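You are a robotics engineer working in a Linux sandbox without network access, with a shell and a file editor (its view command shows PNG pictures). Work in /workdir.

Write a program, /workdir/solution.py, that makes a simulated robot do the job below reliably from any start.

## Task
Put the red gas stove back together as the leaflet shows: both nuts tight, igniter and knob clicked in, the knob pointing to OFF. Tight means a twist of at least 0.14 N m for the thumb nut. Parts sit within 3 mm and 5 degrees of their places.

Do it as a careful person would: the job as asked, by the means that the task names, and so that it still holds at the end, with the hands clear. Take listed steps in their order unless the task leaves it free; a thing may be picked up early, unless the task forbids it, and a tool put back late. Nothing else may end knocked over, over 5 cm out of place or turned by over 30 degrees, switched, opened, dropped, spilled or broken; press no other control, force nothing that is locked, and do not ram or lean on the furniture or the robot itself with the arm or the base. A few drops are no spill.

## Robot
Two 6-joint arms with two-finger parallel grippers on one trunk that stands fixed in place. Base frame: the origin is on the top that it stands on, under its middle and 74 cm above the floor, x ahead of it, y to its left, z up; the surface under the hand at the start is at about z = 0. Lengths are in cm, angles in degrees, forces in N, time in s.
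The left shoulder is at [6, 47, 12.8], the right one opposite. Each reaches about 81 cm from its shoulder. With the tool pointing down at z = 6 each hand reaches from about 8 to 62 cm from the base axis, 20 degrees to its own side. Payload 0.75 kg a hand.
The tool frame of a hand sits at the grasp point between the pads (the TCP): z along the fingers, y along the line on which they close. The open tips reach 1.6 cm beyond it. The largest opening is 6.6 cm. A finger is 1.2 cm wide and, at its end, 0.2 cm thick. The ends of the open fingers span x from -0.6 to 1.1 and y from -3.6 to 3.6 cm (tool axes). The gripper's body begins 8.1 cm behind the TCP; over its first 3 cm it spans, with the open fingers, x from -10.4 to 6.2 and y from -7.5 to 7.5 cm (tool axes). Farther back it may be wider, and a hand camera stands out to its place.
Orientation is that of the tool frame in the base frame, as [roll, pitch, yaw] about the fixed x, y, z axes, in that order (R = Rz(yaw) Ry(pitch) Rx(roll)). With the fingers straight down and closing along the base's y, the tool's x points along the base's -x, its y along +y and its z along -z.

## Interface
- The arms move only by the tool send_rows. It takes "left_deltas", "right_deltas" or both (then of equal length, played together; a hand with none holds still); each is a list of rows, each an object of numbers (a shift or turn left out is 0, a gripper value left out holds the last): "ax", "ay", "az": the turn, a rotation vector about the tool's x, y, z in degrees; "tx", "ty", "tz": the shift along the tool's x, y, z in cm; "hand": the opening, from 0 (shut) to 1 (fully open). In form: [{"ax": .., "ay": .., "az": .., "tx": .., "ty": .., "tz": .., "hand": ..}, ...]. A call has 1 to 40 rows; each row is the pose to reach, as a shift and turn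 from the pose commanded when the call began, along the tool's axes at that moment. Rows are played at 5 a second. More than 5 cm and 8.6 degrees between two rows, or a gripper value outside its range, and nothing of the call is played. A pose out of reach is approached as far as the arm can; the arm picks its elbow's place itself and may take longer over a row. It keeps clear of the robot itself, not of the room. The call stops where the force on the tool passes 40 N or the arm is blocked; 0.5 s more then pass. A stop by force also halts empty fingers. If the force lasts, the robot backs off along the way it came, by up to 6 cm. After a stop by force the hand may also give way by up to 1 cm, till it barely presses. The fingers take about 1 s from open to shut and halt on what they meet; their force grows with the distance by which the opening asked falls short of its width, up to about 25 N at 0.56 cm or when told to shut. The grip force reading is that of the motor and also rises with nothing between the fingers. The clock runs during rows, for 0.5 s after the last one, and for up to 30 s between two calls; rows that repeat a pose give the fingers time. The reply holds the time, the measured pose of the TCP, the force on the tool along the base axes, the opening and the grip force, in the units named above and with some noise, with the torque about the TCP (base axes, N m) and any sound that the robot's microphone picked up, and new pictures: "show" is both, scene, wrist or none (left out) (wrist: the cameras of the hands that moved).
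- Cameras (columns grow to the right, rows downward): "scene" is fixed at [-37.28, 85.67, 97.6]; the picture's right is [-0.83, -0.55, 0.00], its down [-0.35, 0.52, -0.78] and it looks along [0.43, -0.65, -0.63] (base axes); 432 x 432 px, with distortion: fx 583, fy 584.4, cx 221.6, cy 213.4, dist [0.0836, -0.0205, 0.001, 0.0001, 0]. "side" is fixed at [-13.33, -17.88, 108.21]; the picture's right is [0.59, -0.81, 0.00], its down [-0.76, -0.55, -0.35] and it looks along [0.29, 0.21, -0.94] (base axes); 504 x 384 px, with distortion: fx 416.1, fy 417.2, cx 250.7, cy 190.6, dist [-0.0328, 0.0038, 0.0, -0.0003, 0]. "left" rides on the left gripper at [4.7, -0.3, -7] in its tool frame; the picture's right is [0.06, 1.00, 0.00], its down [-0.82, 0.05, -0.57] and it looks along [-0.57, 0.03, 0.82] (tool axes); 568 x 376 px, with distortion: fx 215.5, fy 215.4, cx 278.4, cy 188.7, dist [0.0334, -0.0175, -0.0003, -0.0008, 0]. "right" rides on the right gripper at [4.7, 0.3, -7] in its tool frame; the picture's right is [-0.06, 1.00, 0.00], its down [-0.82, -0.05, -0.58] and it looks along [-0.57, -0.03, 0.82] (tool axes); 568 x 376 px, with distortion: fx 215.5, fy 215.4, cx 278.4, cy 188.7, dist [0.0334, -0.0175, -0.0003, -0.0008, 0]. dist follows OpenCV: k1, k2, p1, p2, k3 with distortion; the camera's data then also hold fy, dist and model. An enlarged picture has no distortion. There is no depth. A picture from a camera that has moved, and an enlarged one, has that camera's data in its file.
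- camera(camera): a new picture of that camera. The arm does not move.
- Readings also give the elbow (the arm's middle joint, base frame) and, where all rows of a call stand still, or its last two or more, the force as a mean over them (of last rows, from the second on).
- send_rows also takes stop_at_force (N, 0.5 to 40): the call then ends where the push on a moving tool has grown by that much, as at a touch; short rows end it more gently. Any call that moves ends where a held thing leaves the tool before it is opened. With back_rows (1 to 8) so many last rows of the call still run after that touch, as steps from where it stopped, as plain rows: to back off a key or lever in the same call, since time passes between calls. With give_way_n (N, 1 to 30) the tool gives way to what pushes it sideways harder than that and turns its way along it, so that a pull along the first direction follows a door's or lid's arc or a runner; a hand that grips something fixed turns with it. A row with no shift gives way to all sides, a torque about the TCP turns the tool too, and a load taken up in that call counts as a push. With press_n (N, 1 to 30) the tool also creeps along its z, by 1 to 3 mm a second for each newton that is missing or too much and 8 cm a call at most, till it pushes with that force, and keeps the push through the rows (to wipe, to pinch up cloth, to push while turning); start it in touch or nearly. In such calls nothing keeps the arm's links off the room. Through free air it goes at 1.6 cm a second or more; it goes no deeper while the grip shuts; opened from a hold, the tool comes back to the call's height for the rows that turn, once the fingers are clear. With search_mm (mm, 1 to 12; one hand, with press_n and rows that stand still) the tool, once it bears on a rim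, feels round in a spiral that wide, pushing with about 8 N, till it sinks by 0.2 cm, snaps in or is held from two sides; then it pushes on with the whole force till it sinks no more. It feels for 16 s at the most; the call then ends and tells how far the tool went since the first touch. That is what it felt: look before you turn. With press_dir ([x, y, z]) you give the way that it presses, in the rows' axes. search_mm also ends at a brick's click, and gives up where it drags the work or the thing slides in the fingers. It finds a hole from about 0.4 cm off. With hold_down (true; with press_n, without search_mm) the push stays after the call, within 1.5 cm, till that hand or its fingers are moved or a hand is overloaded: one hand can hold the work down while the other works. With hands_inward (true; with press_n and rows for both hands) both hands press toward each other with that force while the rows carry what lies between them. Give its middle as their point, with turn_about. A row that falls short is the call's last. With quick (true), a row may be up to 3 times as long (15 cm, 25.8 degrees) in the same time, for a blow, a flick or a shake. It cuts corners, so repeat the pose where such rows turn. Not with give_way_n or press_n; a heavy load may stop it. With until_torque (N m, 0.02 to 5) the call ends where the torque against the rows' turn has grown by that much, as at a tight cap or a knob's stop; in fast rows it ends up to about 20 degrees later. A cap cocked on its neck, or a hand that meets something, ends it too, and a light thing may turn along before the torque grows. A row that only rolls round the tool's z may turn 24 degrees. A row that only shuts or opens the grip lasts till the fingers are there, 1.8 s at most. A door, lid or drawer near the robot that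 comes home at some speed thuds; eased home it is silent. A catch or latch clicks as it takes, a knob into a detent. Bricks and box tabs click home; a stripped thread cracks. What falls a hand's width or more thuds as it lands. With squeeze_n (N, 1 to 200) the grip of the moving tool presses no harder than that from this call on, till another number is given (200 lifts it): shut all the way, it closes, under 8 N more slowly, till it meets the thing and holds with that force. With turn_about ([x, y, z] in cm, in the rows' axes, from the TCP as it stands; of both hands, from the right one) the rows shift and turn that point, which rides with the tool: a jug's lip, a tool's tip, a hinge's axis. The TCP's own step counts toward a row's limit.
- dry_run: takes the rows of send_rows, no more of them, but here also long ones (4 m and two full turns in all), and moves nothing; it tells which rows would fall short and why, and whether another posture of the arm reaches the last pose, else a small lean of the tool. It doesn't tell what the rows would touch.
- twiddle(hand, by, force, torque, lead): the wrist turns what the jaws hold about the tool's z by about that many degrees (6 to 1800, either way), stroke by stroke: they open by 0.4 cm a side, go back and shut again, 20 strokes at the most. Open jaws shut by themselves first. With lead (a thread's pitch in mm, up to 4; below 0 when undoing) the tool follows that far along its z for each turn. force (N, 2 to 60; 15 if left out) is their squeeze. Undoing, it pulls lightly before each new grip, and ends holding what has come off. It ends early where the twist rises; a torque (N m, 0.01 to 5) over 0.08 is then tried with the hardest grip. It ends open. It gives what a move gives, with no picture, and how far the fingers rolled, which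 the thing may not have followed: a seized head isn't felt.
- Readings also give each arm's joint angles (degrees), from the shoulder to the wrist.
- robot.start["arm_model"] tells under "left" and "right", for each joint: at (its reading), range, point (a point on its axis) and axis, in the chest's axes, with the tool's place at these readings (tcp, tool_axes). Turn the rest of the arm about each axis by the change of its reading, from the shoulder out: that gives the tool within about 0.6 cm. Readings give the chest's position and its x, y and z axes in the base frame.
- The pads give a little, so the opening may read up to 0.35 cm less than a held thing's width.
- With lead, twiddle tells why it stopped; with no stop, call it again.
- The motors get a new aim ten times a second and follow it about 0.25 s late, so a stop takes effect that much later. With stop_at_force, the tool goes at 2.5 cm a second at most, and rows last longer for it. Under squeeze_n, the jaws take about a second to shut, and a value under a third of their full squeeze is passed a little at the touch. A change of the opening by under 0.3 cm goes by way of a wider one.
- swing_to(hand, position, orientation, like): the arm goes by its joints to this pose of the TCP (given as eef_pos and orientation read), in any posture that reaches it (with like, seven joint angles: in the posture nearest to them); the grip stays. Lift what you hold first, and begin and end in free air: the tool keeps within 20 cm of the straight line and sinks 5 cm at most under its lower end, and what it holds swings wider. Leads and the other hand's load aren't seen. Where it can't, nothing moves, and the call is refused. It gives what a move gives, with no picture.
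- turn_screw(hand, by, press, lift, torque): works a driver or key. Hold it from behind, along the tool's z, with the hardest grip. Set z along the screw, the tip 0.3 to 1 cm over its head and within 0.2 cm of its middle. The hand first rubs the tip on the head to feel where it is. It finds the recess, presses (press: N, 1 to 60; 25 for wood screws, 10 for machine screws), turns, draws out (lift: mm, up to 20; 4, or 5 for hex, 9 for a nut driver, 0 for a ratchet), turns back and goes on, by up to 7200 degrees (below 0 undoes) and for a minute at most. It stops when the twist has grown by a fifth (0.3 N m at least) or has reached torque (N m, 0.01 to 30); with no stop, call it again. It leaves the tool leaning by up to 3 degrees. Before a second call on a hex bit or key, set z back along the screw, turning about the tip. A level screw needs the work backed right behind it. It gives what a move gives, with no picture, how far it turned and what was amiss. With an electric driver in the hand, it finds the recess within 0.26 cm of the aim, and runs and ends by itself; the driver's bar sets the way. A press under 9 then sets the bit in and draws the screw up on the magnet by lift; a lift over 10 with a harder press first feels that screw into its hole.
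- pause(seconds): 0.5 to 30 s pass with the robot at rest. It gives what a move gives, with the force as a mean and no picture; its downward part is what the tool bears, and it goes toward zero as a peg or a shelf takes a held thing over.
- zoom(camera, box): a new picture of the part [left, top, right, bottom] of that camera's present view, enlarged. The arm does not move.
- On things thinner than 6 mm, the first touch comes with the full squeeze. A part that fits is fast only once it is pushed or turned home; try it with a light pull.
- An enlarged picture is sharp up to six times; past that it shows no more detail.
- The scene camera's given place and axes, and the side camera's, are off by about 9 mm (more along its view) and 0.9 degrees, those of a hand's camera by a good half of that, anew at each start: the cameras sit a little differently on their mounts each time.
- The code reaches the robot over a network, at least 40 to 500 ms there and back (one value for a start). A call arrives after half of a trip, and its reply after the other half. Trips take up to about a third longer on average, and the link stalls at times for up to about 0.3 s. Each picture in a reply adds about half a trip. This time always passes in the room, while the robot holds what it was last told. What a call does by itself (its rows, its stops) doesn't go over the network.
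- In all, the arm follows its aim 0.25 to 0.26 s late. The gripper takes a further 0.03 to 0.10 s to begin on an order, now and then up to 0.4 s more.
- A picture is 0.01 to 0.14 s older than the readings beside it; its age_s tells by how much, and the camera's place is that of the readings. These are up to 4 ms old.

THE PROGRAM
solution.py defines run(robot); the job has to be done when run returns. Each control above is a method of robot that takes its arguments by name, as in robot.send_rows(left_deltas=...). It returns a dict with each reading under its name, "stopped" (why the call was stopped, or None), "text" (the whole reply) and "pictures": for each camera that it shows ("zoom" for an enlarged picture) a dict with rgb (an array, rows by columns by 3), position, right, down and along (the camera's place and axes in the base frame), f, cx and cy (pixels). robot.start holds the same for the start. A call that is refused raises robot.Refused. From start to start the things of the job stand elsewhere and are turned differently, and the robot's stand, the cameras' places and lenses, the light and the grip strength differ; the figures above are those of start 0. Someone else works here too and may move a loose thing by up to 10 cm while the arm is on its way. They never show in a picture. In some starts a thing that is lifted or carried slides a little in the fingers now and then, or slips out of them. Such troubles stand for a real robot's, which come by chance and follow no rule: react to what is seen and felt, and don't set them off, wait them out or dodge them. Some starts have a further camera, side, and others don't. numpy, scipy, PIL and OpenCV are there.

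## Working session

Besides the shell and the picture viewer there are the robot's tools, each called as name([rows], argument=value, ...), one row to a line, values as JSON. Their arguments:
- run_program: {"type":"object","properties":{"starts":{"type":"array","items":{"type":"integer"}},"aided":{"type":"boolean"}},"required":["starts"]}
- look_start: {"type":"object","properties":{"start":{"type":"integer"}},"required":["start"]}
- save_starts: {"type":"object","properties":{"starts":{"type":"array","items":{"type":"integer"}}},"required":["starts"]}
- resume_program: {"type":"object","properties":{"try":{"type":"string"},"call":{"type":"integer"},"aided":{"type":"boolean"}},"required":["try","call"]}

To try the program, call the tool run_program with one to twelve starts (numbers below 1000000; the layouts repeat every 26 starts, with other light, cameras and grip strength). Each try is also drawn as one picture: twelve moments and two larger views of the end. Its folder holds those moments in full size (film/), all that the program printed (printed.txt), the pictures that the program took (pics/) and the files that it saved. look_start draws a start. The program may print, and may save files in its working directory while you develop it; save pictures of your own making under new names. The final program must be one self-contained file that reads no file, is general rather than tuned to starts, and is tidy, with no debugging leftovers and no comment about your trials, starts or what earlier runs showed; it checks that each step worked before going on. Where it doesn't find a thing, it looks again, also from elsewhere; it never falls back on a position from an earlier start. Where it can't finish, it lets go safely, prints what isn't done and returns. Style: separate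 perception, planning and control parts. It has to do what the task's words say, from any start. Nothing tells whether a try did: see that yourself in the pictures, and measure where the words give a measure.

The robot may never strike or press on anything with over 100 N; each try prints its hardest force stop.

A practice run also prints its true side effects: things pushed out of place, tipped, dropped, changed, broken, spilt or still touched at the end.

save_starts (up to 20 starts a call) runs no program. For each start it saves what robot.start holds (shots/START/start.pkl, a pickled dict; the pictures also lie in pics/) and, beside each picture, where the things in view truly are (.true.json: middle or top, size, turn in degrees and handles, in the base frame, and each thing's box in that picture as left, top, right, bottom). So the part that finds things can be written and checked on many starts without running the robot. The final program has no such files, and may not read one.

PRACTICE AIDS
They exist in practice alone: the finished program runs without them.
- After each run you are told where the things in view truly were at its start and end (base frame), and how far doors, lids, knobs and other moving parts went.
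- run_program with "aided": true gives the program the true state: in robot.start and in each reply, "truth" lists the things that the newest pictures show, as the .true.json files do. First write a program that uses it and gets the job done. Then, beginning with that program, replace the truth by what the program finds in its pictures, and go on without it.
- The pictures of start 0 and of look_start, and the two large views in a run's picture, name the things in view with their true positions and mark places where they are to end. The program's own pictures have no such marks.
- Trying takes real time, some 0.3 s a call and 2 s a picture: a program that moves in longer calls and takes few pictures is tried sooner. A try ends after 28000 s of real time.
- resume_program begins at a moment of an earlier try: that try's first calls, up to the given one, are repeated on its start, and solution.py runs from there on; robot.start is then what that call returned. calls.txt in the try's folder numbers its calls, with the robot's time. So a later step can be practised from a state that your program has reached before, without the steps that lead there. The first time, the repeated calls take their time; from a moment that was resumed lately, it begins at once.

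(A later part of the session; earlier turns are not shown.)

```bash
cd /workdir && cat src/60_plans.py src/90_job.py src/40_calibration.py
```

```text
# ======================================================================================
# Planning: grasps and ways
# ======================================================================================

# Poses for looking at a place: (distance short of it, height, lean, roll).
CALIBRATION_POSES = [(6, 20, 0, 0), (6, 19, 0, 75), (6, 19, 0, -75), (13, 15, 25, 0),
                     (10, 24, 8, 0), (8, 21, 10, 45), (8, 21, 10, -45)]
# Rings of pictures round an arm's stand: (bearings, radius, height, lean).
PANS = [((-85, -45, -5, 35), 15, 33, 4), ((50, 20, -10, -40, -70, -100), 32, 24, 0)]
SEARCH_POSES = [((6, 20, 0, 0), (0, 22, 0, 90)), ((14, 26, 5, 0), (0, 22, 0, -90))]
NUT_STANCES = [(-3.6, 6, 0), (3, 4, 12)]  # straight down on it, and from the side
MOST_ATTEMPTS, MOST_MOVES, MOST_HUNTS, MOST_STROKES = 6, 10, 8, 48
PITCH = 0.1                   # of the studs
TIGHT = 0.16                  # N m
STROKE = 70                   # how far the hand turns a nut before it takes a new grip
STROKE_HEADINGS = (125, -55)  # of the hand in the stove's frame, so that a stroke passes the burner
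NO_WAY = 50.0                 # costs from here on stand for what cannot be done
DETOUR = 6.0                  # the cost of a stop on the way
PECKS = [(0, 0), (0, 0), (1, 0), (-1, 0), (0, 1), (0, -1), (2, 0), (-2, 0)]


def between_pads(local, grip):
    """A thing's pose in the tool's frame, once the shutting pads have centred and squared it."""
    tool = local @ grip.tool
    point = apply(tool, grip.pad)
    return shift(y=-point[1]) @ swung(local, point, np.degrees(np.cross(tool[:3, 1], (0, 1, 0))))


def outpost(arm, bearing, radius, height, lean=0.0, roll=0.0):
    """A pose of the hand at this bearing and distance from the arm's stand."""
    place = arm.chain.shoulder * (1, 1, 0) + radius * rotation(bearing * UP)[:, 0] + height * UP
    return hand_pose(place, bearing + roll, lean)


def short_of(arm, place, back, height, lean=0.0, roll=0.0):
    """A pose of the hand so far short of a place, as seen from the arm's stand, and at that height."""
    offset = place - arm.chain.shoulder
    return outpost(arm, heading(offset), max(np.hypot(*offset[:2]) - back, 15), height, lean, roll)


def drawn_in(arm, tool, least_bend=18):
    """The pose itself, or the nearest one toward the shoulder that the arm reaches."""
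    inward = pose(0.25 * unit((arm.chain.shoulder - tool[:3, 3]) * (1, 1, 0)))
    for _ in range(200):
        if arm.chain.solve(tool)[2] > least_bend:
            break
        tool = inward @ tool
    return tool


def clearance(tool, opening, obstacles):
    """The room round the hand in cm; its body counts with 1 cm less than its fingers, and 2 cm is plenty."""
    return min(least_gap(apply(tool, finger_points(opening)), obstacles, 2.0),
               least_gap(apply(tool, HAND_POINTS), obstacles, 3.0) - 1.0)


def backed_off(arm, tool, obstacles):
    """The pose itself, or the nearest one up and toward the arm's stand that is in reach and has plenty of room."""
    tool = drawn_in(arm, tool)
    for _ in range(25):
        if clearance(tool, FULL_OPENING, obstacles) >= 2:
            break
        inward = (arm.chain.shoulder - tool[:3, 3]) * (1, 1, 0)
        tool = pose(unit(inward) * (np.linalg.norm(inward) > 28) + 0.4 * UP) @ tool
    return tool


def headroom(points, obstacles, room):
    """How far the points must rise to have that much room."""
    return next((height for height in np.arange(0, 9, 0.5) if least_gap(points + height * UP, obstacles, room) >= room), 9)


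def plan_way(arm, goal, obstacles, load=None):
    """Joint readings that lead over the obstacles to the goal; load holds the points of a held thing."""
    outline = np.concatenate([finger_points(arm.opening), HAND_POINTS, *([] if load is None else [load])])
    chain = arm.chain

    def room(joints):
        """The gap to the known things, and the height over the table."""
        points = apply(chain.forward(joints + arm.offsets), outline)
        return least_gap(points, obstacles, 3.0), points[:, 2].min()

    def climb(tool, height, radius):
        rise = max(height - tool[2, 3], 0)
        steps = [arm.solve(drawn_in(arm, raised(tool, part))) for part in np.linspace(0, rise, int(rise / 3) + 2)[1:]]
        top = drawn_in(arm, raised(tool, rise))
        inward = (chain.shoulder - top[:3, 3]) * (1, 1, 0)
        if np.linalg.norm(inward) > radius:
            steps.append(arm.solve(pose(inward - radius * unit(inward)) @ top))
        return [np.clip(step, chain.LOWEST + 2, chain.HIGHEST - 2) for step in steps]

    end = arm.solve(goal)
    ends = room(arm.joints), room(end)
    ways = [[end]] + [climb(arm.frame, height, radius) + climb(goal, height, radius)[::-1] + [end]
                      for height in (10, 15, 20, 25, 31) for radius in (np.inf, 33, 25)]
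    best, best_slack = None, -np.inf
    for way in ways:
        steps = np.concatenate([np.linspace(a, b, int(np.abs(b - a).max() / 3) + 2)[1:]
                                for a, b in zip([arm.joints, *way], way)])
        places = np.array([apply(chain.forward(step + arm.offsets), TIPS) for step in steps])
        asides = [np.linalg.norm((places - apply(tool, TIPS))[:, :2], axis=1) for tool in (arm.frame, goal)]
        needed = np.minimum(*(np.multiply(gaps, 0.8) - 0.15 + 0.3 * aside[:, None] for gaps, aside in zip(ends, asides)))
        slack = ([room(step) for step in steps] - np.minimum(needed, (2.5, 7.0))).min()
        if slack > best_slack:
            best, best_slack = way, slack
        if slack >= 0:
            break
    if best_slack < -1.5:
        raise Trouble(f'no free way for the {arm.side} arm')
    return best


@dataclass
class Move:
    """One arm takes a thing, seen as source, in this grip and brings it to the seat."""

    arm: object
    grip: Grip
    source: np.ndarray
    seat: Seat
    cost: float = 0.0


def slant(tool):
    """A cost for how far the hand leans, which it does best round the line on which it closes."""
    lean = 180 - tilt_of(tool)
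    return (lean / 21) ** 2 + (tool[2, 1] / 0.15) ** 2 + 0.15 * (tool[2, 0] > 0.05) + NO_WAY * (lean > 57)


def strain(arm, tool):
    """A cost for the hand's slant, for how near to its limits the arm is here and just above, and for mishaps here."""
    joints = arm.chain.solve(tool)
    room = min(arm.chain.room(joints), arm.chain.room(arm.chain.solve(raised(tool, 2.5))))
    mishaps = sum(distance(tool[:3, 3], other[:3, 3]) < 4 and angle_between(tool, other) < 20 for other in arm.mishaps)
    return (slant(tool) + max(14 - room, 0) ** 2 / 40 + NO_WAY * (room < 2)
            + (joints[5] / 200) ** 2 + (joints[3] / 100) ** 2 + 2 * mishaps)


def stand_gap(arm, tool):
    """How much nearer to the arm's stand the robot lets the hand come."""
    points = apply(tool, GUARDED_POINTS)
    kept_free = np.interp(points[:, 2], (3, 15), (12.2, 7.7))
    return (np.linalg.norm((points - arm.chain.shoulder)[:, :2], axis=1) - kept_free).min()


def crowding(arm, tool, opening, obstacles):
    """A cost for how near the hand is to the obstacles and to the arm's stand."""
    room, lack = clearance(tool, opening, obstacles), max(2.2 - stand_gap(arm, tool), 0)
    return (0.2 / room if room > 0.05 else NO_WAY - 10 * room) + lack ** 2 + lack ** 3


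def viewpoint(arm, scene, thing, back, height, lean, across=None):
    """The handiest pose, so far short of a thing and so high over it, for a free view of it.

    If across is given, the camera should look across that heading.
    """
    obstacles, others, skin, rated = scene.obstacles(), scene.obstacles(thing), thing.skin, []
    for azimuth in yaw_of(arm.frame) + np.arange(0, 360, 30):
        ideal = hand_pose(thing.middle - back * rotation(azimuth * UP)[:, 0] + height * UP, azimuth, lean)
        if strain(arm, ideal) < NO_WAY:
            rise = headroom(apply(ideal, finger_points(FULL_OPENING)), obstacles, 2.0)
            tool = backed_off(arm, raised(ideal, rise), obstacles)
            eye = apply(tool, arm.mount[:3, 3])
            hidden = cast_rays(others, eye, unit(skin - eye))[0] < np.linalg.norm(skin - eye, axis=1) - 0.3
            along = 0 if across is None else np.cos(np.radians(azimuth - across))
            cost = (strain(arm, tool) + crowding(arm, tool, FULL_OPENING, obstacles)
                    + 0.4 * distance(tool[:3, 3], ideal[:3, 3]) + 15 * hidden.mean() + 6 * along ** 2)
            rated.append((cost, tool))
    return min(rated, key=itemgetter(0))[1] if rated else short_of(arm, thing.middle, back, thing.middle[2] + height, lean)


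def best_turn(arm, options, grip, obstacles, limit=np.inf):
    """(cost, pose) of the best among these poses of a thing for the hand to be at it; no pose if all pass limit."""
    best = limit, None
    rated = [(strain(arm, option @ grip.tool), option) for option in options if slant(option @ grip.tool) < limit]
    for cost, option in sorted(rated, key=itemgetter(0)):
        if cost >= best[0]:
            break
        best = min(best, (cost + crowding(arm, option @ grip.tool, grip.gape, obstacles), option), key=itemgetter(0))
    return best


def tipped(kind, frame, grip):
    """A pose on the table, tipped as far as the thing drops back from if that makes the hand lean less."""
    tool = frame @ grip.tool
    angle = min(180 - tilt_of(tool) - 28, kind.slack)
    if angle <= 0 or abs(tool[2, 1]) > 0.2:
        return frame
    result = swung(frame, apply(frame, kind.middle), angle * unit(np.cross(UP, tool[:3, 2])))
    return raised(result, apply(frame, kind.skin)[:, 2].min() - apply(result, kind.skin)[:, 2].min())


def best_seating(arm, kind, seat, grip, obstacles, limit=np.inf):
    """(cost, pose) of the best way to hold a thing in its seat; no pose if all pass limit."""
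    if seat.thread:
        return best_screwing(arm, seat, grip, limit)
    options = [raised(seat.frame, grip.short) @ spin for spin in kind.turns]
    if seat.holder is None:
        options = [tipped(kind, option, grip) for option in options]
    return best_turn(arm, options, grip, obstacles, limit)


def best_screwing(arm, seat, grip, limit):
    """(cost, pose) of a nut from which the wrist can roll through a stroke; at full stretch it tilts a little."""
    best, foot = (limit, None), seat.frame[:3, 3]
    sideways = unit(np.cross(foot - arm.chain.shoulder, UP))
    for angle, tilt in itertools.product(STROKE_HEADINGS, (0, 2, 4, 6, 8)):
        option = swung(seat.frame @ turn(z=angle - yaw_of(grip.tool)), foot, tilt * sideways)
        cost = max(strain(arm, option @ grip.tool @ turn(z=roll)) for roll in (0, STROKE))
        cost += (DETOUR / 2 + tilt ** 2 / 30) * (tilt > 0) + NO_WAY * (tilt_of(grip.tool) < 175)
        best = min(best, (cost, option), key=itemgetter(0))
    return best


def plan_move(arms, kind, source, seat, obstacles, limit=NO_WAY):
    """The best way for one of the arms to bring a thing from source to the seat, or None if all pass limit."""
    arms = [arm for arm in arms if all(level_distance(arm.chain.shoulder, end[:3, 3]) < 80 for end in (source, seat.frame))]
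    sources, best = [source @ spin for spin in kind.turns], None
    rated = [(grip.cost + min(slant(frame @ grip.tool) for frame in sources), grip) for grip in kind.grips]
    for (least, grip), arm in itertools.product(sorted(rated, key=itemgetter(0)), arms):
        if least >= limit:
            break
        taking, taken = best_turn(arm, sources, grip, obstacles, limit - grip.cost)
        if taken is not None:
            seating, seated = best_seating(arm, kind, seat, grip, obstacles, limit - grip.cost - taking)
            if seated is not None:
                limit = grip.cost + taking + seating
                best = Move(arm, grip, taken, seat, limit)
    return best


def plan_route(arms, thing, seat, stops, obstacles):
    """The first move of the best route to the seat: straight there, or by a stop from which either arm takes it on."""
    best = plan_move(arms, thing.kind, thing.frame, seat, obstacles)
    least = best.cost if best else NO_WAY
    for stop in stops if least > DETOUR else ():
        second = plan_move(arms, thing.kind, stop.frame, seat, obstacles, least - DETOUR)
        first = second and plan_move(arms, thing.kind, thing.frame, stop, obstacles, least - DETOUR - second.cost)
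        if first:
            best, least = first, first.cost + second.cost + DETOUR
    return best


def free_places(scene, thing, arms, count):
    """Poses of free places on the table, some way apart, the handiest for all these arms first."""
    obstacles, rated, places = scene.obstacles(thing), [], []
    for place in itertools.product(np.arange(2, 54, 2.5), np.arange(-50, 51, 2.5)):
        reaches = [level_distance(arm.chain.shoulder, place) for arm in arms]
        if max(reaches) < 68 and min(reaches) > 22:
            column = [(*place, z) for z in (0.5, 2, 4, 8)]
            room = min(solid.gap(apply(inverse(frame), column)).min() for solids, frame in obstacles for solid in solids)
            room -= thing.kind.size / 2
            if room > 1.5:
                rated.append((max(max(reaches) - 54, 0) + 8 / room + 0.02 * level_distance(thing.middle, place), place))
    for _, place in sorted(rated):
        if all(distance(place, other) > 4.5 for other in places):
            places.append(place)
    return [shift(*place) for place in places[:count]]


def upright_stops(scene, thing, arms, spare_seats):
    """Yields the seats in which a thing can wait upright, those within reach of the nearest arm last."""
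    yield from spare_seats
    if thing.kind.stands:
        places = free_places(scene, thing, arms, 6) + free_places(scene, thing, [nearest(arms, thing.frame)], 2)
        yield from (Seat(None, place) for place in places)


def lying_stops(scene, thing, arms):
    """Yields places where a thing can be laid on its side, turned in several ways."""
    for place in free_places(scene, thing, [nearest(arms, thing.frame)], 1):
        for yaw, rest in itertools.product(range(0, 360, 45), thing.kind.lying):
            yield Seat(None, place @ turn(z=yaw) @ rest)


def plan_step(scene, arms, thing, seat, spare_seats):
    """The next move toward the seat. A fallen thing that cannot get there by one stop is first stood up."""
    obstacles = scene.obstacles(thing)
    move = plan_route(arms, thing, seat, upright_stops(scene, thing, arms, spare_seats), obstacles)
    if move is None and tilt_of(thing.frame) > 45:
        for stop in reversed([seat, *upright_stops(scene, thing, arms, spare_seats)]):
            move = move or plan_route(arms, thing, stop, lying_stops(scene, thing, arms), obstacles)
    return move


def is_fast(thing, seat):
    """Whether a thing that was put into a seat which locks it is still there."""
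    return ((seat.clicks or seat.thread) and thing.holder is seat.holder and tilt_of(thing.frame) < 10
            and level_distance(thing.frame[:3, 3], seat.frame[:3, 3]) < 0.4)


def nearest(arms, frame):
    return min(arms, key=lambda arm: distance(arm.chain.shoulder, frame[:3, 3]))


def best_pairing(scene, arms, things, seats):
    """(thing, seat) pairs such that as few things as possible need a stop on their way."""
    def cost(thing, seat):
        move = plan_move(arms, thing.kind, thing.frame, seat, scene.obstacles(thing), 2 * DETOUR)
        return move.cost if move else 2 * DETOUR

    pairings = [list(zip(order, seats)) for order in itertools.permutations(things)]
    return min(pairings, key=lambda pairs: sum(cost(*pair) for pair in pairs))


# ======================================================================================
# The job
# ======================================================================================

STEPS = ['igniter', 'burner body', 'first nut', 'second nut', 'drip plate', 'flame ring', 'burner cap',
         'first prong', 'second prong', 'third prong', 'fourth prong', 'knob']


def leaflet_steps(scene, arms):
    """Yields (thing, seat, spare seats) in the order of the leaflet."""
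    stove, igniter, body, plate, ring, rack = (scene.one(kind) for kind in (CASE, IGNITER, BODY, PLATE, RING, RACK))
    yield (igniter, Seat(stove, shift(*SOCKET, SOCKET_TOP - 1.0), 1.0, clicks=True),
           [Seat(scene.one(BOARD), IGNITER_IN_BOARD, HOLDER_DEPTH)])
    yield body, Seat(stove, shift(z=BRACKET), 0.94), ()

    studs = [Seat(stove, shift(*stud, STUD_TOP - 0.15), 0.15, thread=0.5) for stud in STUDS]
    for nut, stud in best_pairing(scene, arms, scene.all(NUT), studs):
        yield nut, stud, ()

    yield plate, Seat(stove, shift(z=LEDGE), 0.6, (0.15, 0.15), play=1.4), ()
    yield ring, Seat(body, shift(z=4.15), 0.65, (0.12, 0.12)), ()
    yield scene.one(CAP), Seat(ring, shift(z=1.08), 0.62, (0.12, 0.12)), ()

    shoulder = nearest(arms, rack.frame).chain.shoulder
    slots = sorted((Seat(plate, slot @ shift(z=PLATE_TOP), 1.22, (0.17, 0.1), play=6.5) for slot in SLOTS),
                   key=lambda slot: -distance(slot.frame[:3, 3], shoulder))
    in_rack = [Seat(rack, PRONGS_IN_RACK[0] @ turn(z=end), HOLDER_DEPTH, (0.17, 0.1), play=6.5) for end in (0, 180)]
    for number, prong in enumerate(scene.all(PRONG)):
        yield prong, slots[number], slots[number + 1:] + in_rack

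    yield scene.one(KNOB), Seat(stove, shift(*SHAFT, RIM + 0.1) @ turn(z=-90), 1.05, clicks=True), ()


def run(robot):
    fitter, left_to_do = Fitter(robot), list(STEPS)
    try:
        fitter.survey()
        fitter.take_bearings()
        fitter.find_parts()
        for step in leaflet_steps(fitter.scene, fitter.arms):
            fitter.install(*step)
            left_to_do.pop(0)
    except (Trouble, DeadEnd) as trouble:
        print(f'Giving up: {trouble}. Not fitted: {", ".join(left_to_do)}.')
    else:
        print('The stove is put together.')
    finally:
        fitter.wind_up()


# ======================================================================================
# Perception: calibrating an arm and its camera
# ======================================================================================

def best_fit(views, solids, starts, spread, others=(), reach=8.0, enough=0.75, **options):
    """The best of the fits from several starts; the first that is good enough ends the search."""
    best = None
    for start in starts:
        fit = fit_pose(views, solids, start, spread, others, reach, **options)
        if best is None or fit.support * np.sqrt(fit.points) > best.support * np.sqrt(best.points):
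            best = fit
        if best.support >= enough:
            break
    return best


def around(frame, step):
    """The frame itself, then eight frames beside it."""
    moves = sorted(itertools.product((0, -step, step), repeat=2), key=np.linalg.norm)
    return [shift(*move) @ frame for move in moves]


def find_fingers(pictures, mount, opening):
    """The camera's pose in the tool's frame, from the fingers' outline in pictures taken at several places."""
    tool = shift(z=50) @ turn(x=180)
    brightest = np.max([picture['rgb'] for picture in pictures], axis=0)
    view = View(dict(pictures[0], rgb=brightest), tool @ mount)
    fit = best_fit([view], finger_solids(opening), around(tool, 0.6), (0.5, 0.5, 0.5, 0.5, 0.5, 0.5),
                   reach=12, enough=1.0)
    return inverse(fit.frame) @ view.frame, fit


def spot_stove(view, guess):
    """Fits the empty stove in a view whose camera may be some degrees off."""
    spread = (2, 2, 2, 4, 4, 4)
    fit = best_fit([view], CASE.solids, around(guess, 1.2), spread, reach=16, enough=0.6)
    if fit.support < 0.55:
        chart = Chart([view], [], guess[:2, 3], (32, 32), 1.0)
        for place in chart.candidates(CASE.solids, np.eye(4), list(range(0, 360, 10)), 360, 3):
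            rival = best_fit([view], CASE.solids, around(place, 1.2), spread, reach=16, enough=0.6)
            fit = max(fit, rival, key=lambda entry: entry.support)
    return fit


def whitener(information, floor):
    """Turns a pose's error into independent errors of unit size."""
    covariance = np.linalg.inv(information) + np.diag(np.repeat(floor, 3) ** 2.0)
    return np.linalg.cholesky(np.linalg.inv(covariance)).T


def calibrate(chain, mount, finger_fit, sightings, stove):
    """Joint offsets, camera mount and stove pose that best explain (joints, stove in camera, fit) sightings."""
    doubt = np.r_[0.5, 0.5, 0.5, 1.5, 1.5, 1.5, np.full(6, np.inf), np.inf, np.inf, 0.1, 0.05, 0.05, np.inf]
    finger_weight = whitener(finger_fit.information, (0.03, 0.05))
    weights = [whitener(fit.information, (0.05, 0.12)) for _, _, fit in sightings]

    def errors(state):
        camera = inverse(from_vector(state[6:12])) @ mount
        placed = stove @ from_vector(state[12:])
        seen = [weight @ to_vector(inverse(chain.forward(joints + state[:6]) @ camera @ sight) @ placed)
                for (joints, sight, _), weight in zip(sightings, weights)]
        return np.concatenate([state / doubt, finger_weight @ state[6:12], *seen])

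    state = least_squares(errors, np.zeros(18), loss='soft_l1', f_scale=2.0).x
    return state[:6], inverse(from_vector(state[6:12])) @ mount, stove @ from_vector(state[12:])
```

```bash
cd /workdir && cat dev/lib.py dev/ed.py dev/m.py dev/w.sh dev/c5.py exp/watch.py exp/aid.py exp/j2.py mk.sh
```

```text
import glob,sys,os
from u import *
for f in sorted(glob.glob('/workdir/src/*.py')): exec(compile(open(f).read(),f,'exec'),globals())
def draw(fit_or_traces,frame=None,scale=1):
    out=[]
    trs=fit_or_traces.traces if hasattr(fit_or_traces,'traces') else fit_or_traces
    frame=fit_or_traces.frame if frame is None else frame
    for t in trs:
        im=cv2.resize(t.view.rgb,None,fx=scale,fy=scale,interpolation=cv2.INTER_CUBIC) if scale!=1 else t.view.rgb.copy()
        uv=t.view.project(apply(frame,t.points));w=t.match(frame,1.5)[1] if hasattr(t,'merit') else np.ones(len(uv))
        for p,k in zip(uv,w):
            cv2.circle(im,tuple(int(round(((c+.5)*scale-.5)*16)) for c in p),16 if scale>1 else 12,(0,255,0) if k>.15 else (255,0,255),-1,cv2.LINE_AA,4)
        out.append(im)
    return out
def rd(run,n):
    import json
    p=json.load(open(rundir(run)+f'/pics/{n}.json'));p={k:np.array(v) if isinstance(v,list) else v for k,v in p.items()};p['rgb']=cv2.imread(rundir(run)+f'/pics/{n}.png')[:,:,::-1].copy();return p
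def tool_of(state,h): return pose(state[h+'_eef_pos'],Rotation.from_euler('xyz',state[h+'_orientation'],degrees=True).as_matrix())
def raw_points(solids,eye,step): return np.concatenate([p[2] for s in solids if s.traced for p in s.outline(eye,step)])
def measure(make,D,free,views,frames,others,spread=(3,3,3,6,6,6),rounds=(6,4,3,2),sig=None,verbose=True,group=None):
    """joint fit of dimensions (names in free) and one pose per view"""
    D=dict(D);D0=dict(D);frames=[f.copy() for f in frames];f0=[f.copy() for f in frames];n=len(free);sig=sig or {}
    for reach in rounds:
        S=make(D);N=n+6*len(views);H=np.zeros((N,N));g=np.zeros(N);trs=[];Js=[]
        Sp=[(make({**D,k:D[k]+1e-3}),make({**D,k:D[k]-1e-3})) for k in free]
        for i,v in enumerate(views):
            t=Trace(v,S,frames[i],others[i]);t.search(frames[i],reach);eye=apply(inverse(frames[i]),v.frame[:3,3]);base=raw_points(S,eye,t.step);J=np.zeros((len(t.points),N));P0=t.points
            for j in range(n):
                for sg,s in zip((1,-1),Sp[j]):
                    q=raw_points(s,eye,t.step)
                    if len(q)==len(base) and np.abs(q-base).max()<.02:
                        t.points=q[t.index];J[:,j]=t.position(frames[i])/1e-3*sg;break
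            t.points=P0
            for j in range(6): J[:,n+6*i+j]=t.position(frames[i]@from_vector(np.eye(6)[j]*.01))/.01
            trs.append(t);Js.append(J)
        x=np.zeros(N);pr=np.r_[[1/sig.get(k,.5)**2 for k in free],np.tile(1/np.array(spread,float)**2,len(views))]
        x0=np.r_[[D0[k]-D[k] for k in free],np.concatenate([to_vector(inverse(a)@b) for a,b in zip(frames,f0)])]
        for width in np.geomspace(reach,max(reach/3,.7),6):
            H=np.diag(pr);g=pr*(x0-x);res=[]
            for t,J in zip(trs,Js):
                gaps=t.offsets-(J@x)[:,None];w=t.merit/(1+(gaps/width)**2)**2;b=w.argmax(1);r=np.arange(len(b));w=w[r,b];gp=np.where(w>0,gaps[r,b],0)
                H=H+(J.T*w)@J;g=g+(J.T*w)@gp;res.append(gp[w>.15])
            x=x+np.linalg.solve(H,g)
        for j,k in enumerate(free): D[k]+=x[j]
        frames=[f@from_vector(x[n+6*i:n+6*i+6]) for i,f in enumerate(frames)]
    sd=np.sqrt(np.diag(np.linalg.inv(H)))
    if verbose: print(' '.join(f'{k}={D[k]:.3f}({sd[j]:.3f})' for j,k in enumerate(free)),'| rms %.2f'%np.concatenate(res).std())
    S=make(D);fits=[fit_pose([v],S,f,spread,o,2) for v,f,o in zip(views,frames,others)]
    return D,fits
def measure2(make,D,free,views,frames,others,group=None,spread=(3,3,3,6,6,6),rounds=(6,4,3,2),sig=None):
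    """like measure, but make(D,i) per view and poses shared by group (a common correction in the body's frame)"""
    D=dict(D);D0=dict(D);group=list(range(len(views))) if group is None else group;G=max(group)+1;f0=[f.copy() for f in frames];n=len(free);sig=sig or {};X=np.zeros((G,6))
    spread=np.broadcast_to(np.array(spread,float),(G,6))
    for reach in rounds:
        frames=[f@from_vector(X[g]) for f,g in zip(f0,group)];N=n+6*G;trs=[];Js=[]
        for i,v in enumerate(views):
            S=make(D,i);t=Trace(v,S,frames[i],others[i]);t.search(frames[i],reach);eye=apply(inverse(frames[i]),v.frame[:3,3]);base=raw_points(S,eye,t.step);J=np.zeros((len(t.points),N));P0=t.points
            for j,k in enumerate(free):
                for sg in (1,-1):
                    q=raw_points(make({**D,k:D[k]+sg*1e-3},i),eye,t.step)
                    if len(q)==len(base) and np.abs(q-base).max()<.02:
                        t.points=q[t.index];J[:,j]=t.position(frames[i])/1e-3*sg;break
            t.points=P0
            for j in range(6): J[:,n+6*group[i]+j]=t.position(f0[i]@from_vector(X[group[i]]+np.eye(6)[j]*.01))/.01
            trs.append(t);Js.append(J)
        x=np.zeros(N);pr=np.r_[[1/sig.get(k,.5)**2 for k in free],1/spread.ravel()**2];x0=np.r_[[D0[k]-D[k] for k in free],-X.ravel()]
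        for width in np.geomspace(reach,max(reach/3,.7),6):
            H=np.diag(pr);g=pr*(x0-x);res=[];sup=[]
            for t,J in zip(trs,Js):
                gaps=t.offsets-(J@x)[:,None];w=t.merit/(1+(gaps/width)**2)**2;b=w.argmax(1);r=np.arange(len(b));w=w[r,b];gp=np.where(w>0,gaps[r,b],0)
                H=H+(J.T*w)@J;g=g+(J.T*w)@gp;res.append(gp[w>.15]);sup.append((w>.15).mean())
            x=x+np.linalg.solve(H,g)
        for j,k in enumerate(free): D[k]+=x[j]
        X+=x[n:].reshape(G,6)
    sd=np.sqrt(np.diag(np.linalg.inv(H)));frames=[f@from_vector(X[g]) for f,g in zip(f0,group)]
    print(' '.join(f'{k}={D[k]:.3f}({sd[j]:.3f})' for j,k in enumerate(free)),'| rms %.2f'%np.concatenate(res).std(),np.round(sup,2))
    fits=[]
    for i,v in enumerate(views):
        t=Trace(v,make(D,i),frames[i],others[i]);t.search(frames[i],2);fits.append(Fit(frames[i],0,0,X[group[i]],[t]))
    return D,fits
exec(open('/workdir/exp/aid.py').read());exec(open('/workdir/exp/layouts.py').read())
ST=pickle.load(open('/workdir/shots/8/start.pkl','rb'))
def chain_of(h): return Chain(ST['arm_model'][h],np.array(ST['chest position']))
def true_things(start): return [Thing(NAMES[t['name']],true_frame(t)) for t in LAYOUTS[start%26][0]]
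def cal_views(d,tags=None,raw=False):
    s=int(d.split('start')[1]);L=pickle.load(open(d+'/log.pkl','rb'));T=true_things(s);stove=[t for t in T if t.kind is CASE][0].frame;C=pickle.load(open(d+'/cal.pkl','rb'));out=[]
    for p in pics(L):
        h=p['kind']
        if tags and p['tag'] not in tags: continue
        off,m,st=C[h];c=chain_of(h);fix=stove@inverse(pose(st[:3,3]*[1,1,0],rotation(yaw_of(st)*UP)));tool=fix@c.forward(c.solve(tool_of(p['state'],h))+off)
        v=View(p,tool@m)
        if raw: v=View(p);tool=tool_of(p['state'],h)
        v.hand=(finger_solids(p['state'][h+'_width']),tool);v.side=h;v.tag=p['tag'];out.append(v)
    return out,T
KINDS={k.name:k for k in NAMES.values()}
def fits_of(run): return pickle.load(open(rundir(run)+'/fits.pkl','rb'))
def view_of(e,scale=1,blur=0):
    rgb=e['rgb'];f=e['focal'];c=e['centre']
    if blur: rgb=cv2.GaussianBlur(rgb,(0,0),blur)
    if scale!=1: rgb=cv2.resize(rgb,None,fx=1/scale,fy=1/scale,interpolation=cv2.INTER_AREA);f=f/scale;c=(c+.5)/scale-.5
    F=e['frame'];return View(dict(rgb=rgb,f=f[0],fy=f[1],cx=c[0],cy=c[1],dist=e['lens'],position=F[:3,3],right=F[:3,0],down=F[:3,1],along=F[:3,2]),F,[(finger_solids(o),T) for o,T in e['fingers']])
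def parts_of(e):
    me=[t for t in e['things'] if t[2]][0];S=KINDS[me[0]].solids+[s.moved(inverse(me[1])@t[1]) for t in e['things'] if t[3] for s in KINDS[t[0]].solids]
    return S,[(KINDS[t[0]].solids,t[1]) for t in e['things'] if not t[2] and not t[3]]
def replay(run,side,first=0,last=10**9):
    """(call, start joints, commands, end joints, entry, synced) from the rows sent"""
    L=load(run);st=[e for e in L if e['r'].get('chest position') is not None][0]['r'];c=chain_of(side)
    for e in L[:0]: pass
    cmd=None;q=None;sync=False
    for i,e in enumerate(L):
        a,r=e['args'],e['r']
        if side+'_eef_pos' not in r: continue
        new=c.solve(tool_of(r,side));cmds=[]
        if e['name']=='swing_to' and a['hand']==side:
            cmd=pose(a['position'],Rotation.from_euler('xyz',a['orientation'],degrees=True).as_matrix());sync=True;cmds=[c.solve(cmd)]
        elif e['name']=='send_rows' and side+'_deltas' in a:
            F=[cmd@from_vector([w[k] for k in ('tx','ty','tz','ax','ay','az')]) for w in a[side+'_deltas']];cmds=[c.solve(f) for f in F];cmd=F[-1]
            if r.get('stopped') or 'out of reach' in r['text']: sync=False;cmd=tool_of(r,side)
        if cmds and q is not None and first<=i+1<=last: yield i+1,q,np.array(cmds),new,e,sync
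        if cmds or q is None: q=new
def sub(f,a,b):
    f='/workdir/'+f;s=open(f).read(); assert s.count(a)==1,(f,s.count(a),a); open(f,'w').write(s.replace(a,b))
def between(f,a,b,new):
    """replace from the start of a up to (not including) b; b=None: to the end"""
    f='/workdir/'+f;s=open(f).read(); assert s.count(a)==1,(f,s.count(a),a); i=s.index(a); j=len(s) if b is None else s.index(b,i+1); open(f,'w').write(s[:i]+new+s[j:])
import sys,glob,cv2,numpy as np
# m.py RUN n n n [RUN n n ...]  -> view/a.png
run=None;ims=[];cols=3;size=(568,376)
for a in sys.argv[1:]:
    if a.startswith('c='): cols=int(a[2:]);size=(1704//cols,1128//cols);continue
    if 'start' in a: run=glob.glob('/workdir/runs/*'+a)[0];continue
    f=glob.glob(run+'/fit_%03d_*.jpg'%int(a))[0];im=cv2.resize(cv2.imread(f),size,interpolation=cv2.INTER_CUBIC);cv2.putText(im,f.split('start')[1][:-4],(3,14),0,.5,(255,0,255),1);ims.append(im)
while len(ims)%cols: ims.append(np.zeros_like(ims[0]))
cv2.imwrite('/workdir/view/a.png',np.vstack([np.hstack(ims[i:i+cols]) for i in range(0,len(ims),cols)]))
#!/bin/bash
# w.sh RUN FROM TO [exclude-regex] : lines of dev.txt between two calls
awk -v a=$2 -v b=$3 '$1+0>=a && $1+0<=b' /workdir/runs/*$1/dev.txt | grep -v "${4:-NOTHING}" | cut -c1-${W:-170}
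from lib import *
P=[];T=[];H=[];W=[]
for run in sorted(glob.glob('/workdir/runs/02[24]_start*')):
    F=fits_of(run.split('/')[-1]);seen=set()
    T+=[e for e in F if e['name']=='ring' and e['focal'][0]>450][:1];H+=[e for e in F if e['name']=='ring_held'][:1];W+=[e for e in F if e['name']=='ring' and e['focal'][0]<450][:1]
    for a,b in zip(F,F[1:]):
        if a['name']==b['name']=='ring' and a['call']==b['call'] and a['focal'][0]>450 and b['focal'][0]>450 and len(seen)<1: seen.add(a['call']);P.append((run,a,b))
def make(R=2.9,r=1.8,R0=2.75,z0=.66,paint='unknown'): return [Lathe([(2.2,0),(2.2,z0),(R0,z0),(R,1.7),(r,1.7)],paint),Lathe([(r,1.7),(1.62,1.55),(1.62,0),(2.2,0)],'brass',traced=False)]
for n,S in enumerate((make(r=1.75),make(r=1.73,R0=2.8),make(r=1.74,R0=2.85),make(r=1.74,R0=2.85,z0=.74),make(r=1.74,R0=2.9,z0=.7))):
    out=[];ims=[]
    for s,a,b in P:
        V=[view_of(a),view_of(b)];st=a['start'];mid=apply(st,(0,0,.8))
        f=best_fit(V,S,[st],(.25,.25,.25,3,3,3),parts_of(a)[1],max(v.focal[0] for v in V)/40+4,pivot=inverse(st)@pose(mid))
        d=apply(f.frame,(0,0,.8))-mid
        out.append((f.support,np.hypot(*d[:2]),d[2],tilt_of(f.frame)));ims+=draw(f)
    out=np.array(out);print(n,'mean',out.mean(0).round(2),'min sup %.2f max tilt %.1f'%(out[:,0].min(),out[:,3].max()))
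    im2=[]
    for nm,E,sp in (('whole',W,(.6,.6,.15,.3,.3,3)),('table',T,(.15,.15,.05,.3,.3,3)),('held',H,(.1,.1,.1,2,2,2))):
        r=[]
        for e in E:
            f=best_fit([view_of(e)],S,[e['start']],sp,parts_of(e)[1],10);r.append((f.support,f.frame[2,3]-e['start'][2,3],angle_between(f.frame,e['start'])));im2+=draw(f)*(len(r)<3)
        r=np.array(r);print('   ',nm,r.mean(0).round(2),'min %.2f'%r[:,0].min())
    if n==1:
        ims=[cv2.resize(i,(426,282)) for i in ims[-6:]+im2];cv2.imwrite('../view/a.png',np.vstack([np.hstack(ims[i:i+4]) for i in range(0,12,4)])[:,:,::-1])


# ---- development watch: logs fits, compares with truth ----
import sys, traceback
LOG=open('dev.txt','w');CUR={};NF=[0];FITS=[]
def log(*a): print('%4d %5.0f'%(CUR['R'].n,CUR['R'].state.get('time_s',0)),*a,file=LOG,flush=True)
def v2s(v): return '['+' '.join('%.2f'%x for x in v[:3])+'|'+' '.join('%.1f'%x for x in v[3:])+']'
def short(t): return t.kind.name.split()[-1]
def keep(name,fit,thing,start,others):
    for k,t in enumerate(fit.traces):
        NF[0]+=1
        im=t.view.rgb.copy(); uv=t.view.project(apply(fit.frame,t.points)); w=t.match(fit.frame,1.5)[1]
        for p,q in zip(uv,w): cv2.circle(im,tuple(int(round(c*16)) for c in p),12,(0,255,0) if q>.15 else (255,0,255),-1,cv2.LINE_AA,4)
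        cv2.imwrite(f'fit_{NF[0]:03d}_{name}.jpg',im[:,:,::-1],[1,92])
        keep_view(name,t.view,thing,start,fit.frame,fit.support)
    return NF[0]
def keep_view(name,v,thing,start,frame,support):
    FITS.append(dict(n=NF[0],name=name,call=CUR['R'].n,rgb=v.rgb,focal=v.focal,centre=v.centre,lens=v.lens,frame=v.frame,table=v.table,truth=true_one(thing),stove=TR.get('stove'),fingers=[(distance(f[0].corners[:4].mean(0),f[2].corners[:4].mean(0))-.17,T) for f,T in v.fingers],start=start,fit=frame,support=support,things=[(o.kind.name,o.frame,o is thing,o.rides_on(thing)) for o in CUR['F'].scene.things]))
_fit=Sight.fit
def fit_(s,views,thing,*a,**k):
    st=thing.frame;f=_fit(s,views,thing,*a,**k);n=keep(short(thing)+'_held'*isinstance(thing.holder,Arm),f,thing,st,None)
    log('  fit',n,short(thing),'x%d'%len(views) if len(views)>1 else '','%.2f/%d'%(f.support,f.points),v2s(np.r_[f.frame[:3,3]-st[:3,3],rotation_vector(f.frame[:3,:3]@st[:3,:3].T)]),'z %.2f'%(f.frame[2,3]-(thing.root.frame[2,3] if thing.root is not thing else 0)));return f
Sight.fit=fit_
_th=Sight.track_held
def th_(s,view,thing,*a,**k):
    l0=thing.local.copy();ok=_th(s,view,thing,*a,**k);p=apply(inverse(l0),thing.grip.pad)
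    log('  held',short(thing),ok,v2s(np.r_[apply(thing.local,p)-thing.grip.pad,rotation_vector(thing.local[:3,:3]@l0[:3,:3].T)]));return ok
Sight.track_held=th_
_rn=Sight.read_nut
def rn_(s,whole,close,nut):
    st=nut.frame;r=_rn(s,whole,close,nut)
    for nm,v in (('nuttop',whole),('nutside',close)):
        NF[0]+=1;keep_view(nm,v,nut,st,nut.frame,0);cv2.imwrite(f'fit_{NF[0]:03d}_{nm}.jpg',v.rgb[:,:,::-1],[1,92])
    log('  read_nut',NF[0],r,'tilt %.0f->%.0f'%(tilt_of(st),tilt_of(nut.frame)),'moved',(nut.middle-apply(st,NUT.middle)).round(2),'turned %.0f'%angle_between(st,nut.frame),'TRUE',true_rel(nut));return r
Sight.read_nut=rn_
_riv=Sight.rivals
def riv_(s,views,thing,*a,**k):
    r=_riv(s,views,thing,*a,**k);log('  rivals',short(thing),len(views),' '.join('%.2f(%.0f,%.0f,%.1f,y%.0f,t%.0f)'%(q,*f[:3,3],yaw_of(f),tilt_of(f)) for q,f in r[:3]));return r
Sight.rivals=riv_
def watch(cls,name,before=None,after=None):
    old=getattr(cls,name)
    def new(s,*a,**k):
        if before: log(name,before(s,*a,**k))
        r=old(s,*a,**k)
        if after: log('  '+name,after(s,r,*a,**k))
        return r
    setattr(cls,name,new)
def e2s(a,goal,pt): return '[%.2f %.2f %.2f]'%tuple(a.error(goal,pt))
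def snd(a): return ' '.join(l for l in a.reply['text'].splitlines() if l.startswith('heard'))
def lean_of(T): return 180-tilt_of(T)
def where(seat): return short(seat.holder) if seat.holder else 'table %s t%.0f'%(seat.frame[:2,3].round(0),tilt_of(seat.frame))
watch(Fitter,'reach_for',lambda s,t,m:f'{short(t)} {m.arm.side} lean {lean_of(m.source@m.grip.tool):.0f} cost {m.cost:.1f} to {where(m.seat)}',lambda s,r,t,m:f'{r}')
watch(Fitter,'lift',None,lambda s,r,t:f'{short(t)} width {s.arm.opening}')
watch(Fitter,'put',lambda s,t,seat:f'{short(t)} {t.holder.side} to {where(seat)}',lambda s,r,t,seat:f'{s.arm.sounds[-2:]} lean {lean_of(s.arm.frame):.0f}')
watch(Fitter,'release',None,lambda s,r,t,seat,*a:f'{short(t)} {r} {v2s(to_vector(inverse(seat.frame)@t.frame))} TRUE {true_rel(t)}')
TR={}
def true_one(t):
    T=[x for e in CUR['R'].log[-4:] for x in e['r'].get('truth') or ()];st=[x for x in T if x['name']=='red stove case']
    if st: TR['stove']=true_frame(st[-1])
    c=[x for x in T if NAMES.get(x['name']) is t.kind]
    if not c or 'stove' not in TR: return None
    mine=apply(inverse(CUR['F'].scene.one(CASE).frame),t.middle);return min(c[::-1],key=lambda x:distance(apply(inverse(TR['stove']),x['centre']),mine))
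def true_rel(t):
    x=true_one(t)
    if x is None: return '-'
    S=inverse(CUR['F'].scene.one(CASE).frame)
    return '%s foot %.1f yaw %.0f tilt %s (mine %s y%.0f t%.0f)'%(apply(inverse(TR['stove']),x['centre']).round(1),x['foot_top_z'][0],wrap(x['yaw']-yaw_of(TR['stove'])),x['tilt'],apply(S,t.middle).round(1),yaw_of(S@t.frame),tilt_of(t.frame))
watch(Sight,'misfit',None,lambda s,r,v,t:'%s %.2f %.1f'%(short(t),*r))
watch(Fitter,'empty_hand',lambda s,t:f'{short(t)} TRUE {true_rel(t)}',lambda s,r,t:r)
watch(Fitter,'hunt',lambda s,t:short(t))
TW=[]
_roll=Arm.roll
def roll_(s,angle,*a,**k):
    r=_roll(s,angle,*a,**k)
    if 'until_torque' in k: TW.append('%.2f%s'%(s.reply[s.side+'_wrist_torque'][2],'!'*r)+('(w%.2f)'%s.opening)*(not s.holds(NUT.grips[0])))
    return r
Arm.roll=roll_
def tw_(*a):
    t=' '.join(TW);TW.clear();return t
watch(Fitter,'screw_down',None,tw_)
_note=Arm.note
def note_(s,r):
    _note(s,r)
    if 'R' in CUR and r.get('stopped') and 'torque grew' not in r['stopped'] or 'heard' in r['text'] or 'out of reach' in r['text']: log('  !!',s.side,r.get('stopped'),extra_text(r)[:200],'w',s.opening,'at',s.frame[:3,3].round(1))
Arm.note=note_
def ti_(s,m): Exception.__init__(s,m);log('TROUBLE',type(s).__name__,m,tw_())
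Trouble.__init__=ti_
watch(Fitter,'look_round',lambda s,t:short(t))
watch(Fitter,'calibrate',None,lambda s,r,a,st:f'{a.side} off {a.offsets.round(1)} {v2s(to_vector(r))}')
watch(Arm,'settle',None,lambda s,r,g,p,*a,**k:e2s(s,g,p))
watch(Arm,'land',None,lambda s,r,g,p,*a,**k:e2s(s,g,p)+snd(s))
watch(Arm,'sink',None,lambda s,r,g,p:e2s(s,g,p)+snd(s)+str(s.reply[s.side+'_ft_force']))
watch(Arm,'press',None,lambda s,r,f,p:f'{f} z {apply(s.frame,p)[2]:.2f} {snd(s)}')
_sp=spot_stove
def spot_stove(view,guess):
    f=_sp(view,guess);log('  spot %.2f'%f.support,v2s(to_vector(inverse(guess)@f.frame)));return f
def extra_text(r): return ' | '.join(l for l in r['text'].splitlines() if not l.startswith(('left_','right_','chest','time_s')) and 'joints allow' not in l)
def finish(R):
    for e in R.log:
        for p in (e['r'].get('pictures') or {}).values():
            if not e['tag'].startswith('keep'): p.pop('rgb',None) if e['r'] is not R.start else None
    R.save();pickle.dump(FITS,open('fits.pkl','wb'))
def check_truth(F,R):
    T={}
    for r in [R.start]+[e['r'] for e in R.log]:
        for t in r.get('truth') or (): T[(t['name'],round(t['centre'][0]),round(t['centre'][1]))]=t
    T=[(NAMES[t['name']],true_frame(t)) for t in T.values() if t['name'] in NAMES]
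    st=[f for k,f in T if k is CASE]
    if not st: return
    fix=F.scene.one(CASE).frame@inverse(st[0]);txt='stove '+v2s(to_vector(inverse(st[0])@F.scene.one(CASE).frame))
    for t in F.scene.things:
        if t.holder is None and t.kind is not CASE:
            c=[fix@f for k,f in T if k is t.kind]
            if not c: continue
            f=min(c,key=lambda f:distance(f[:2,3],t.frame[:2,3]));d=distance(f[:2,3],t.frame[:2,3]);a=wrap(yaw_of(f)-yaw_of(t.frame),t.kind.period or 1e-3)
            txt+=f' {short(t)} {d:.1f}/{a:.0f}'
            if d>2.5 or abs(a)>15 and t.kind is not KNOB: txt+='!!';print('WRONG',short(t))
    log(txt)
NAMES={'red stove case':CASE,'burner body':BODY,'drip plate':PLATE,'flame ring':RING,'burner cap':CAP,'pan prong':PRONG,'igniter':IGNITER,'stove knob':KNOB,'thumb nut':NUT,'prong rack':RACK,'parts board':BOARD,'leaflet':LEAFLET}
def true_frame(t):
    k=NAMES[t['name']];F=shift(*t['centre'][:2])@turn(z=t['yaw'])
    if k is CASE: return F@shift(-4.7)
    if k is LEAFLET: return F@turn(z=90)@shift(-9.65)
    if k is BOARD: return F@shift(6)
    if k is RACK: return F@turn(z=90)@shift(-1)
    if k is KNOB: return F@turn(z=-90)
    if k is PRONG: return F@turn(z=180)@shift(-2,0,1.2)
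    if k is IGNITER: return F@shift(z=.8)
    if k is NUT and t['tilt']>45: return F@NUT.lying[0]
    if k is NUT: return raised(F,t['centre'][2]-.8)
    return F
_run=run
_fi=Fitter.__init__
def fi_(s,r): CUR['F']=s;_fi(s,r)
Fitter.__init__=fi_
_fp=Fitter.find_parts
def fp_(s): _fp(s);check_truth(s,CUR['R']);CUR['R'].tag=''
Fitter.find_parts=fp_
for n in ('look_round','hunt'):
    def mk(old):
        def new(s,*a):
            R=CUR['R'];R.tag='keep_'+old.__name__
            try:
                R.camera(camera='scene');return old(s,*a)
            finally: R.tag=''
        return new
    setattr(Fitter,n,mk(getattr(Fitter,n)))
def run(robot):
    R=Logged(robot);CUR['R']=R;R.tag='keep'
    try: _run(R)
    except Exception as e:
        log(traceback.format_exc());print('FAILED',repr(e))
    finally: finish(R)
#!/bin/bash
cat /workdir/src/*.py /workdir/exp/harness.py "$@" > /workdir/solution.py; python3 -m py_compile /workdir/solution.py
```

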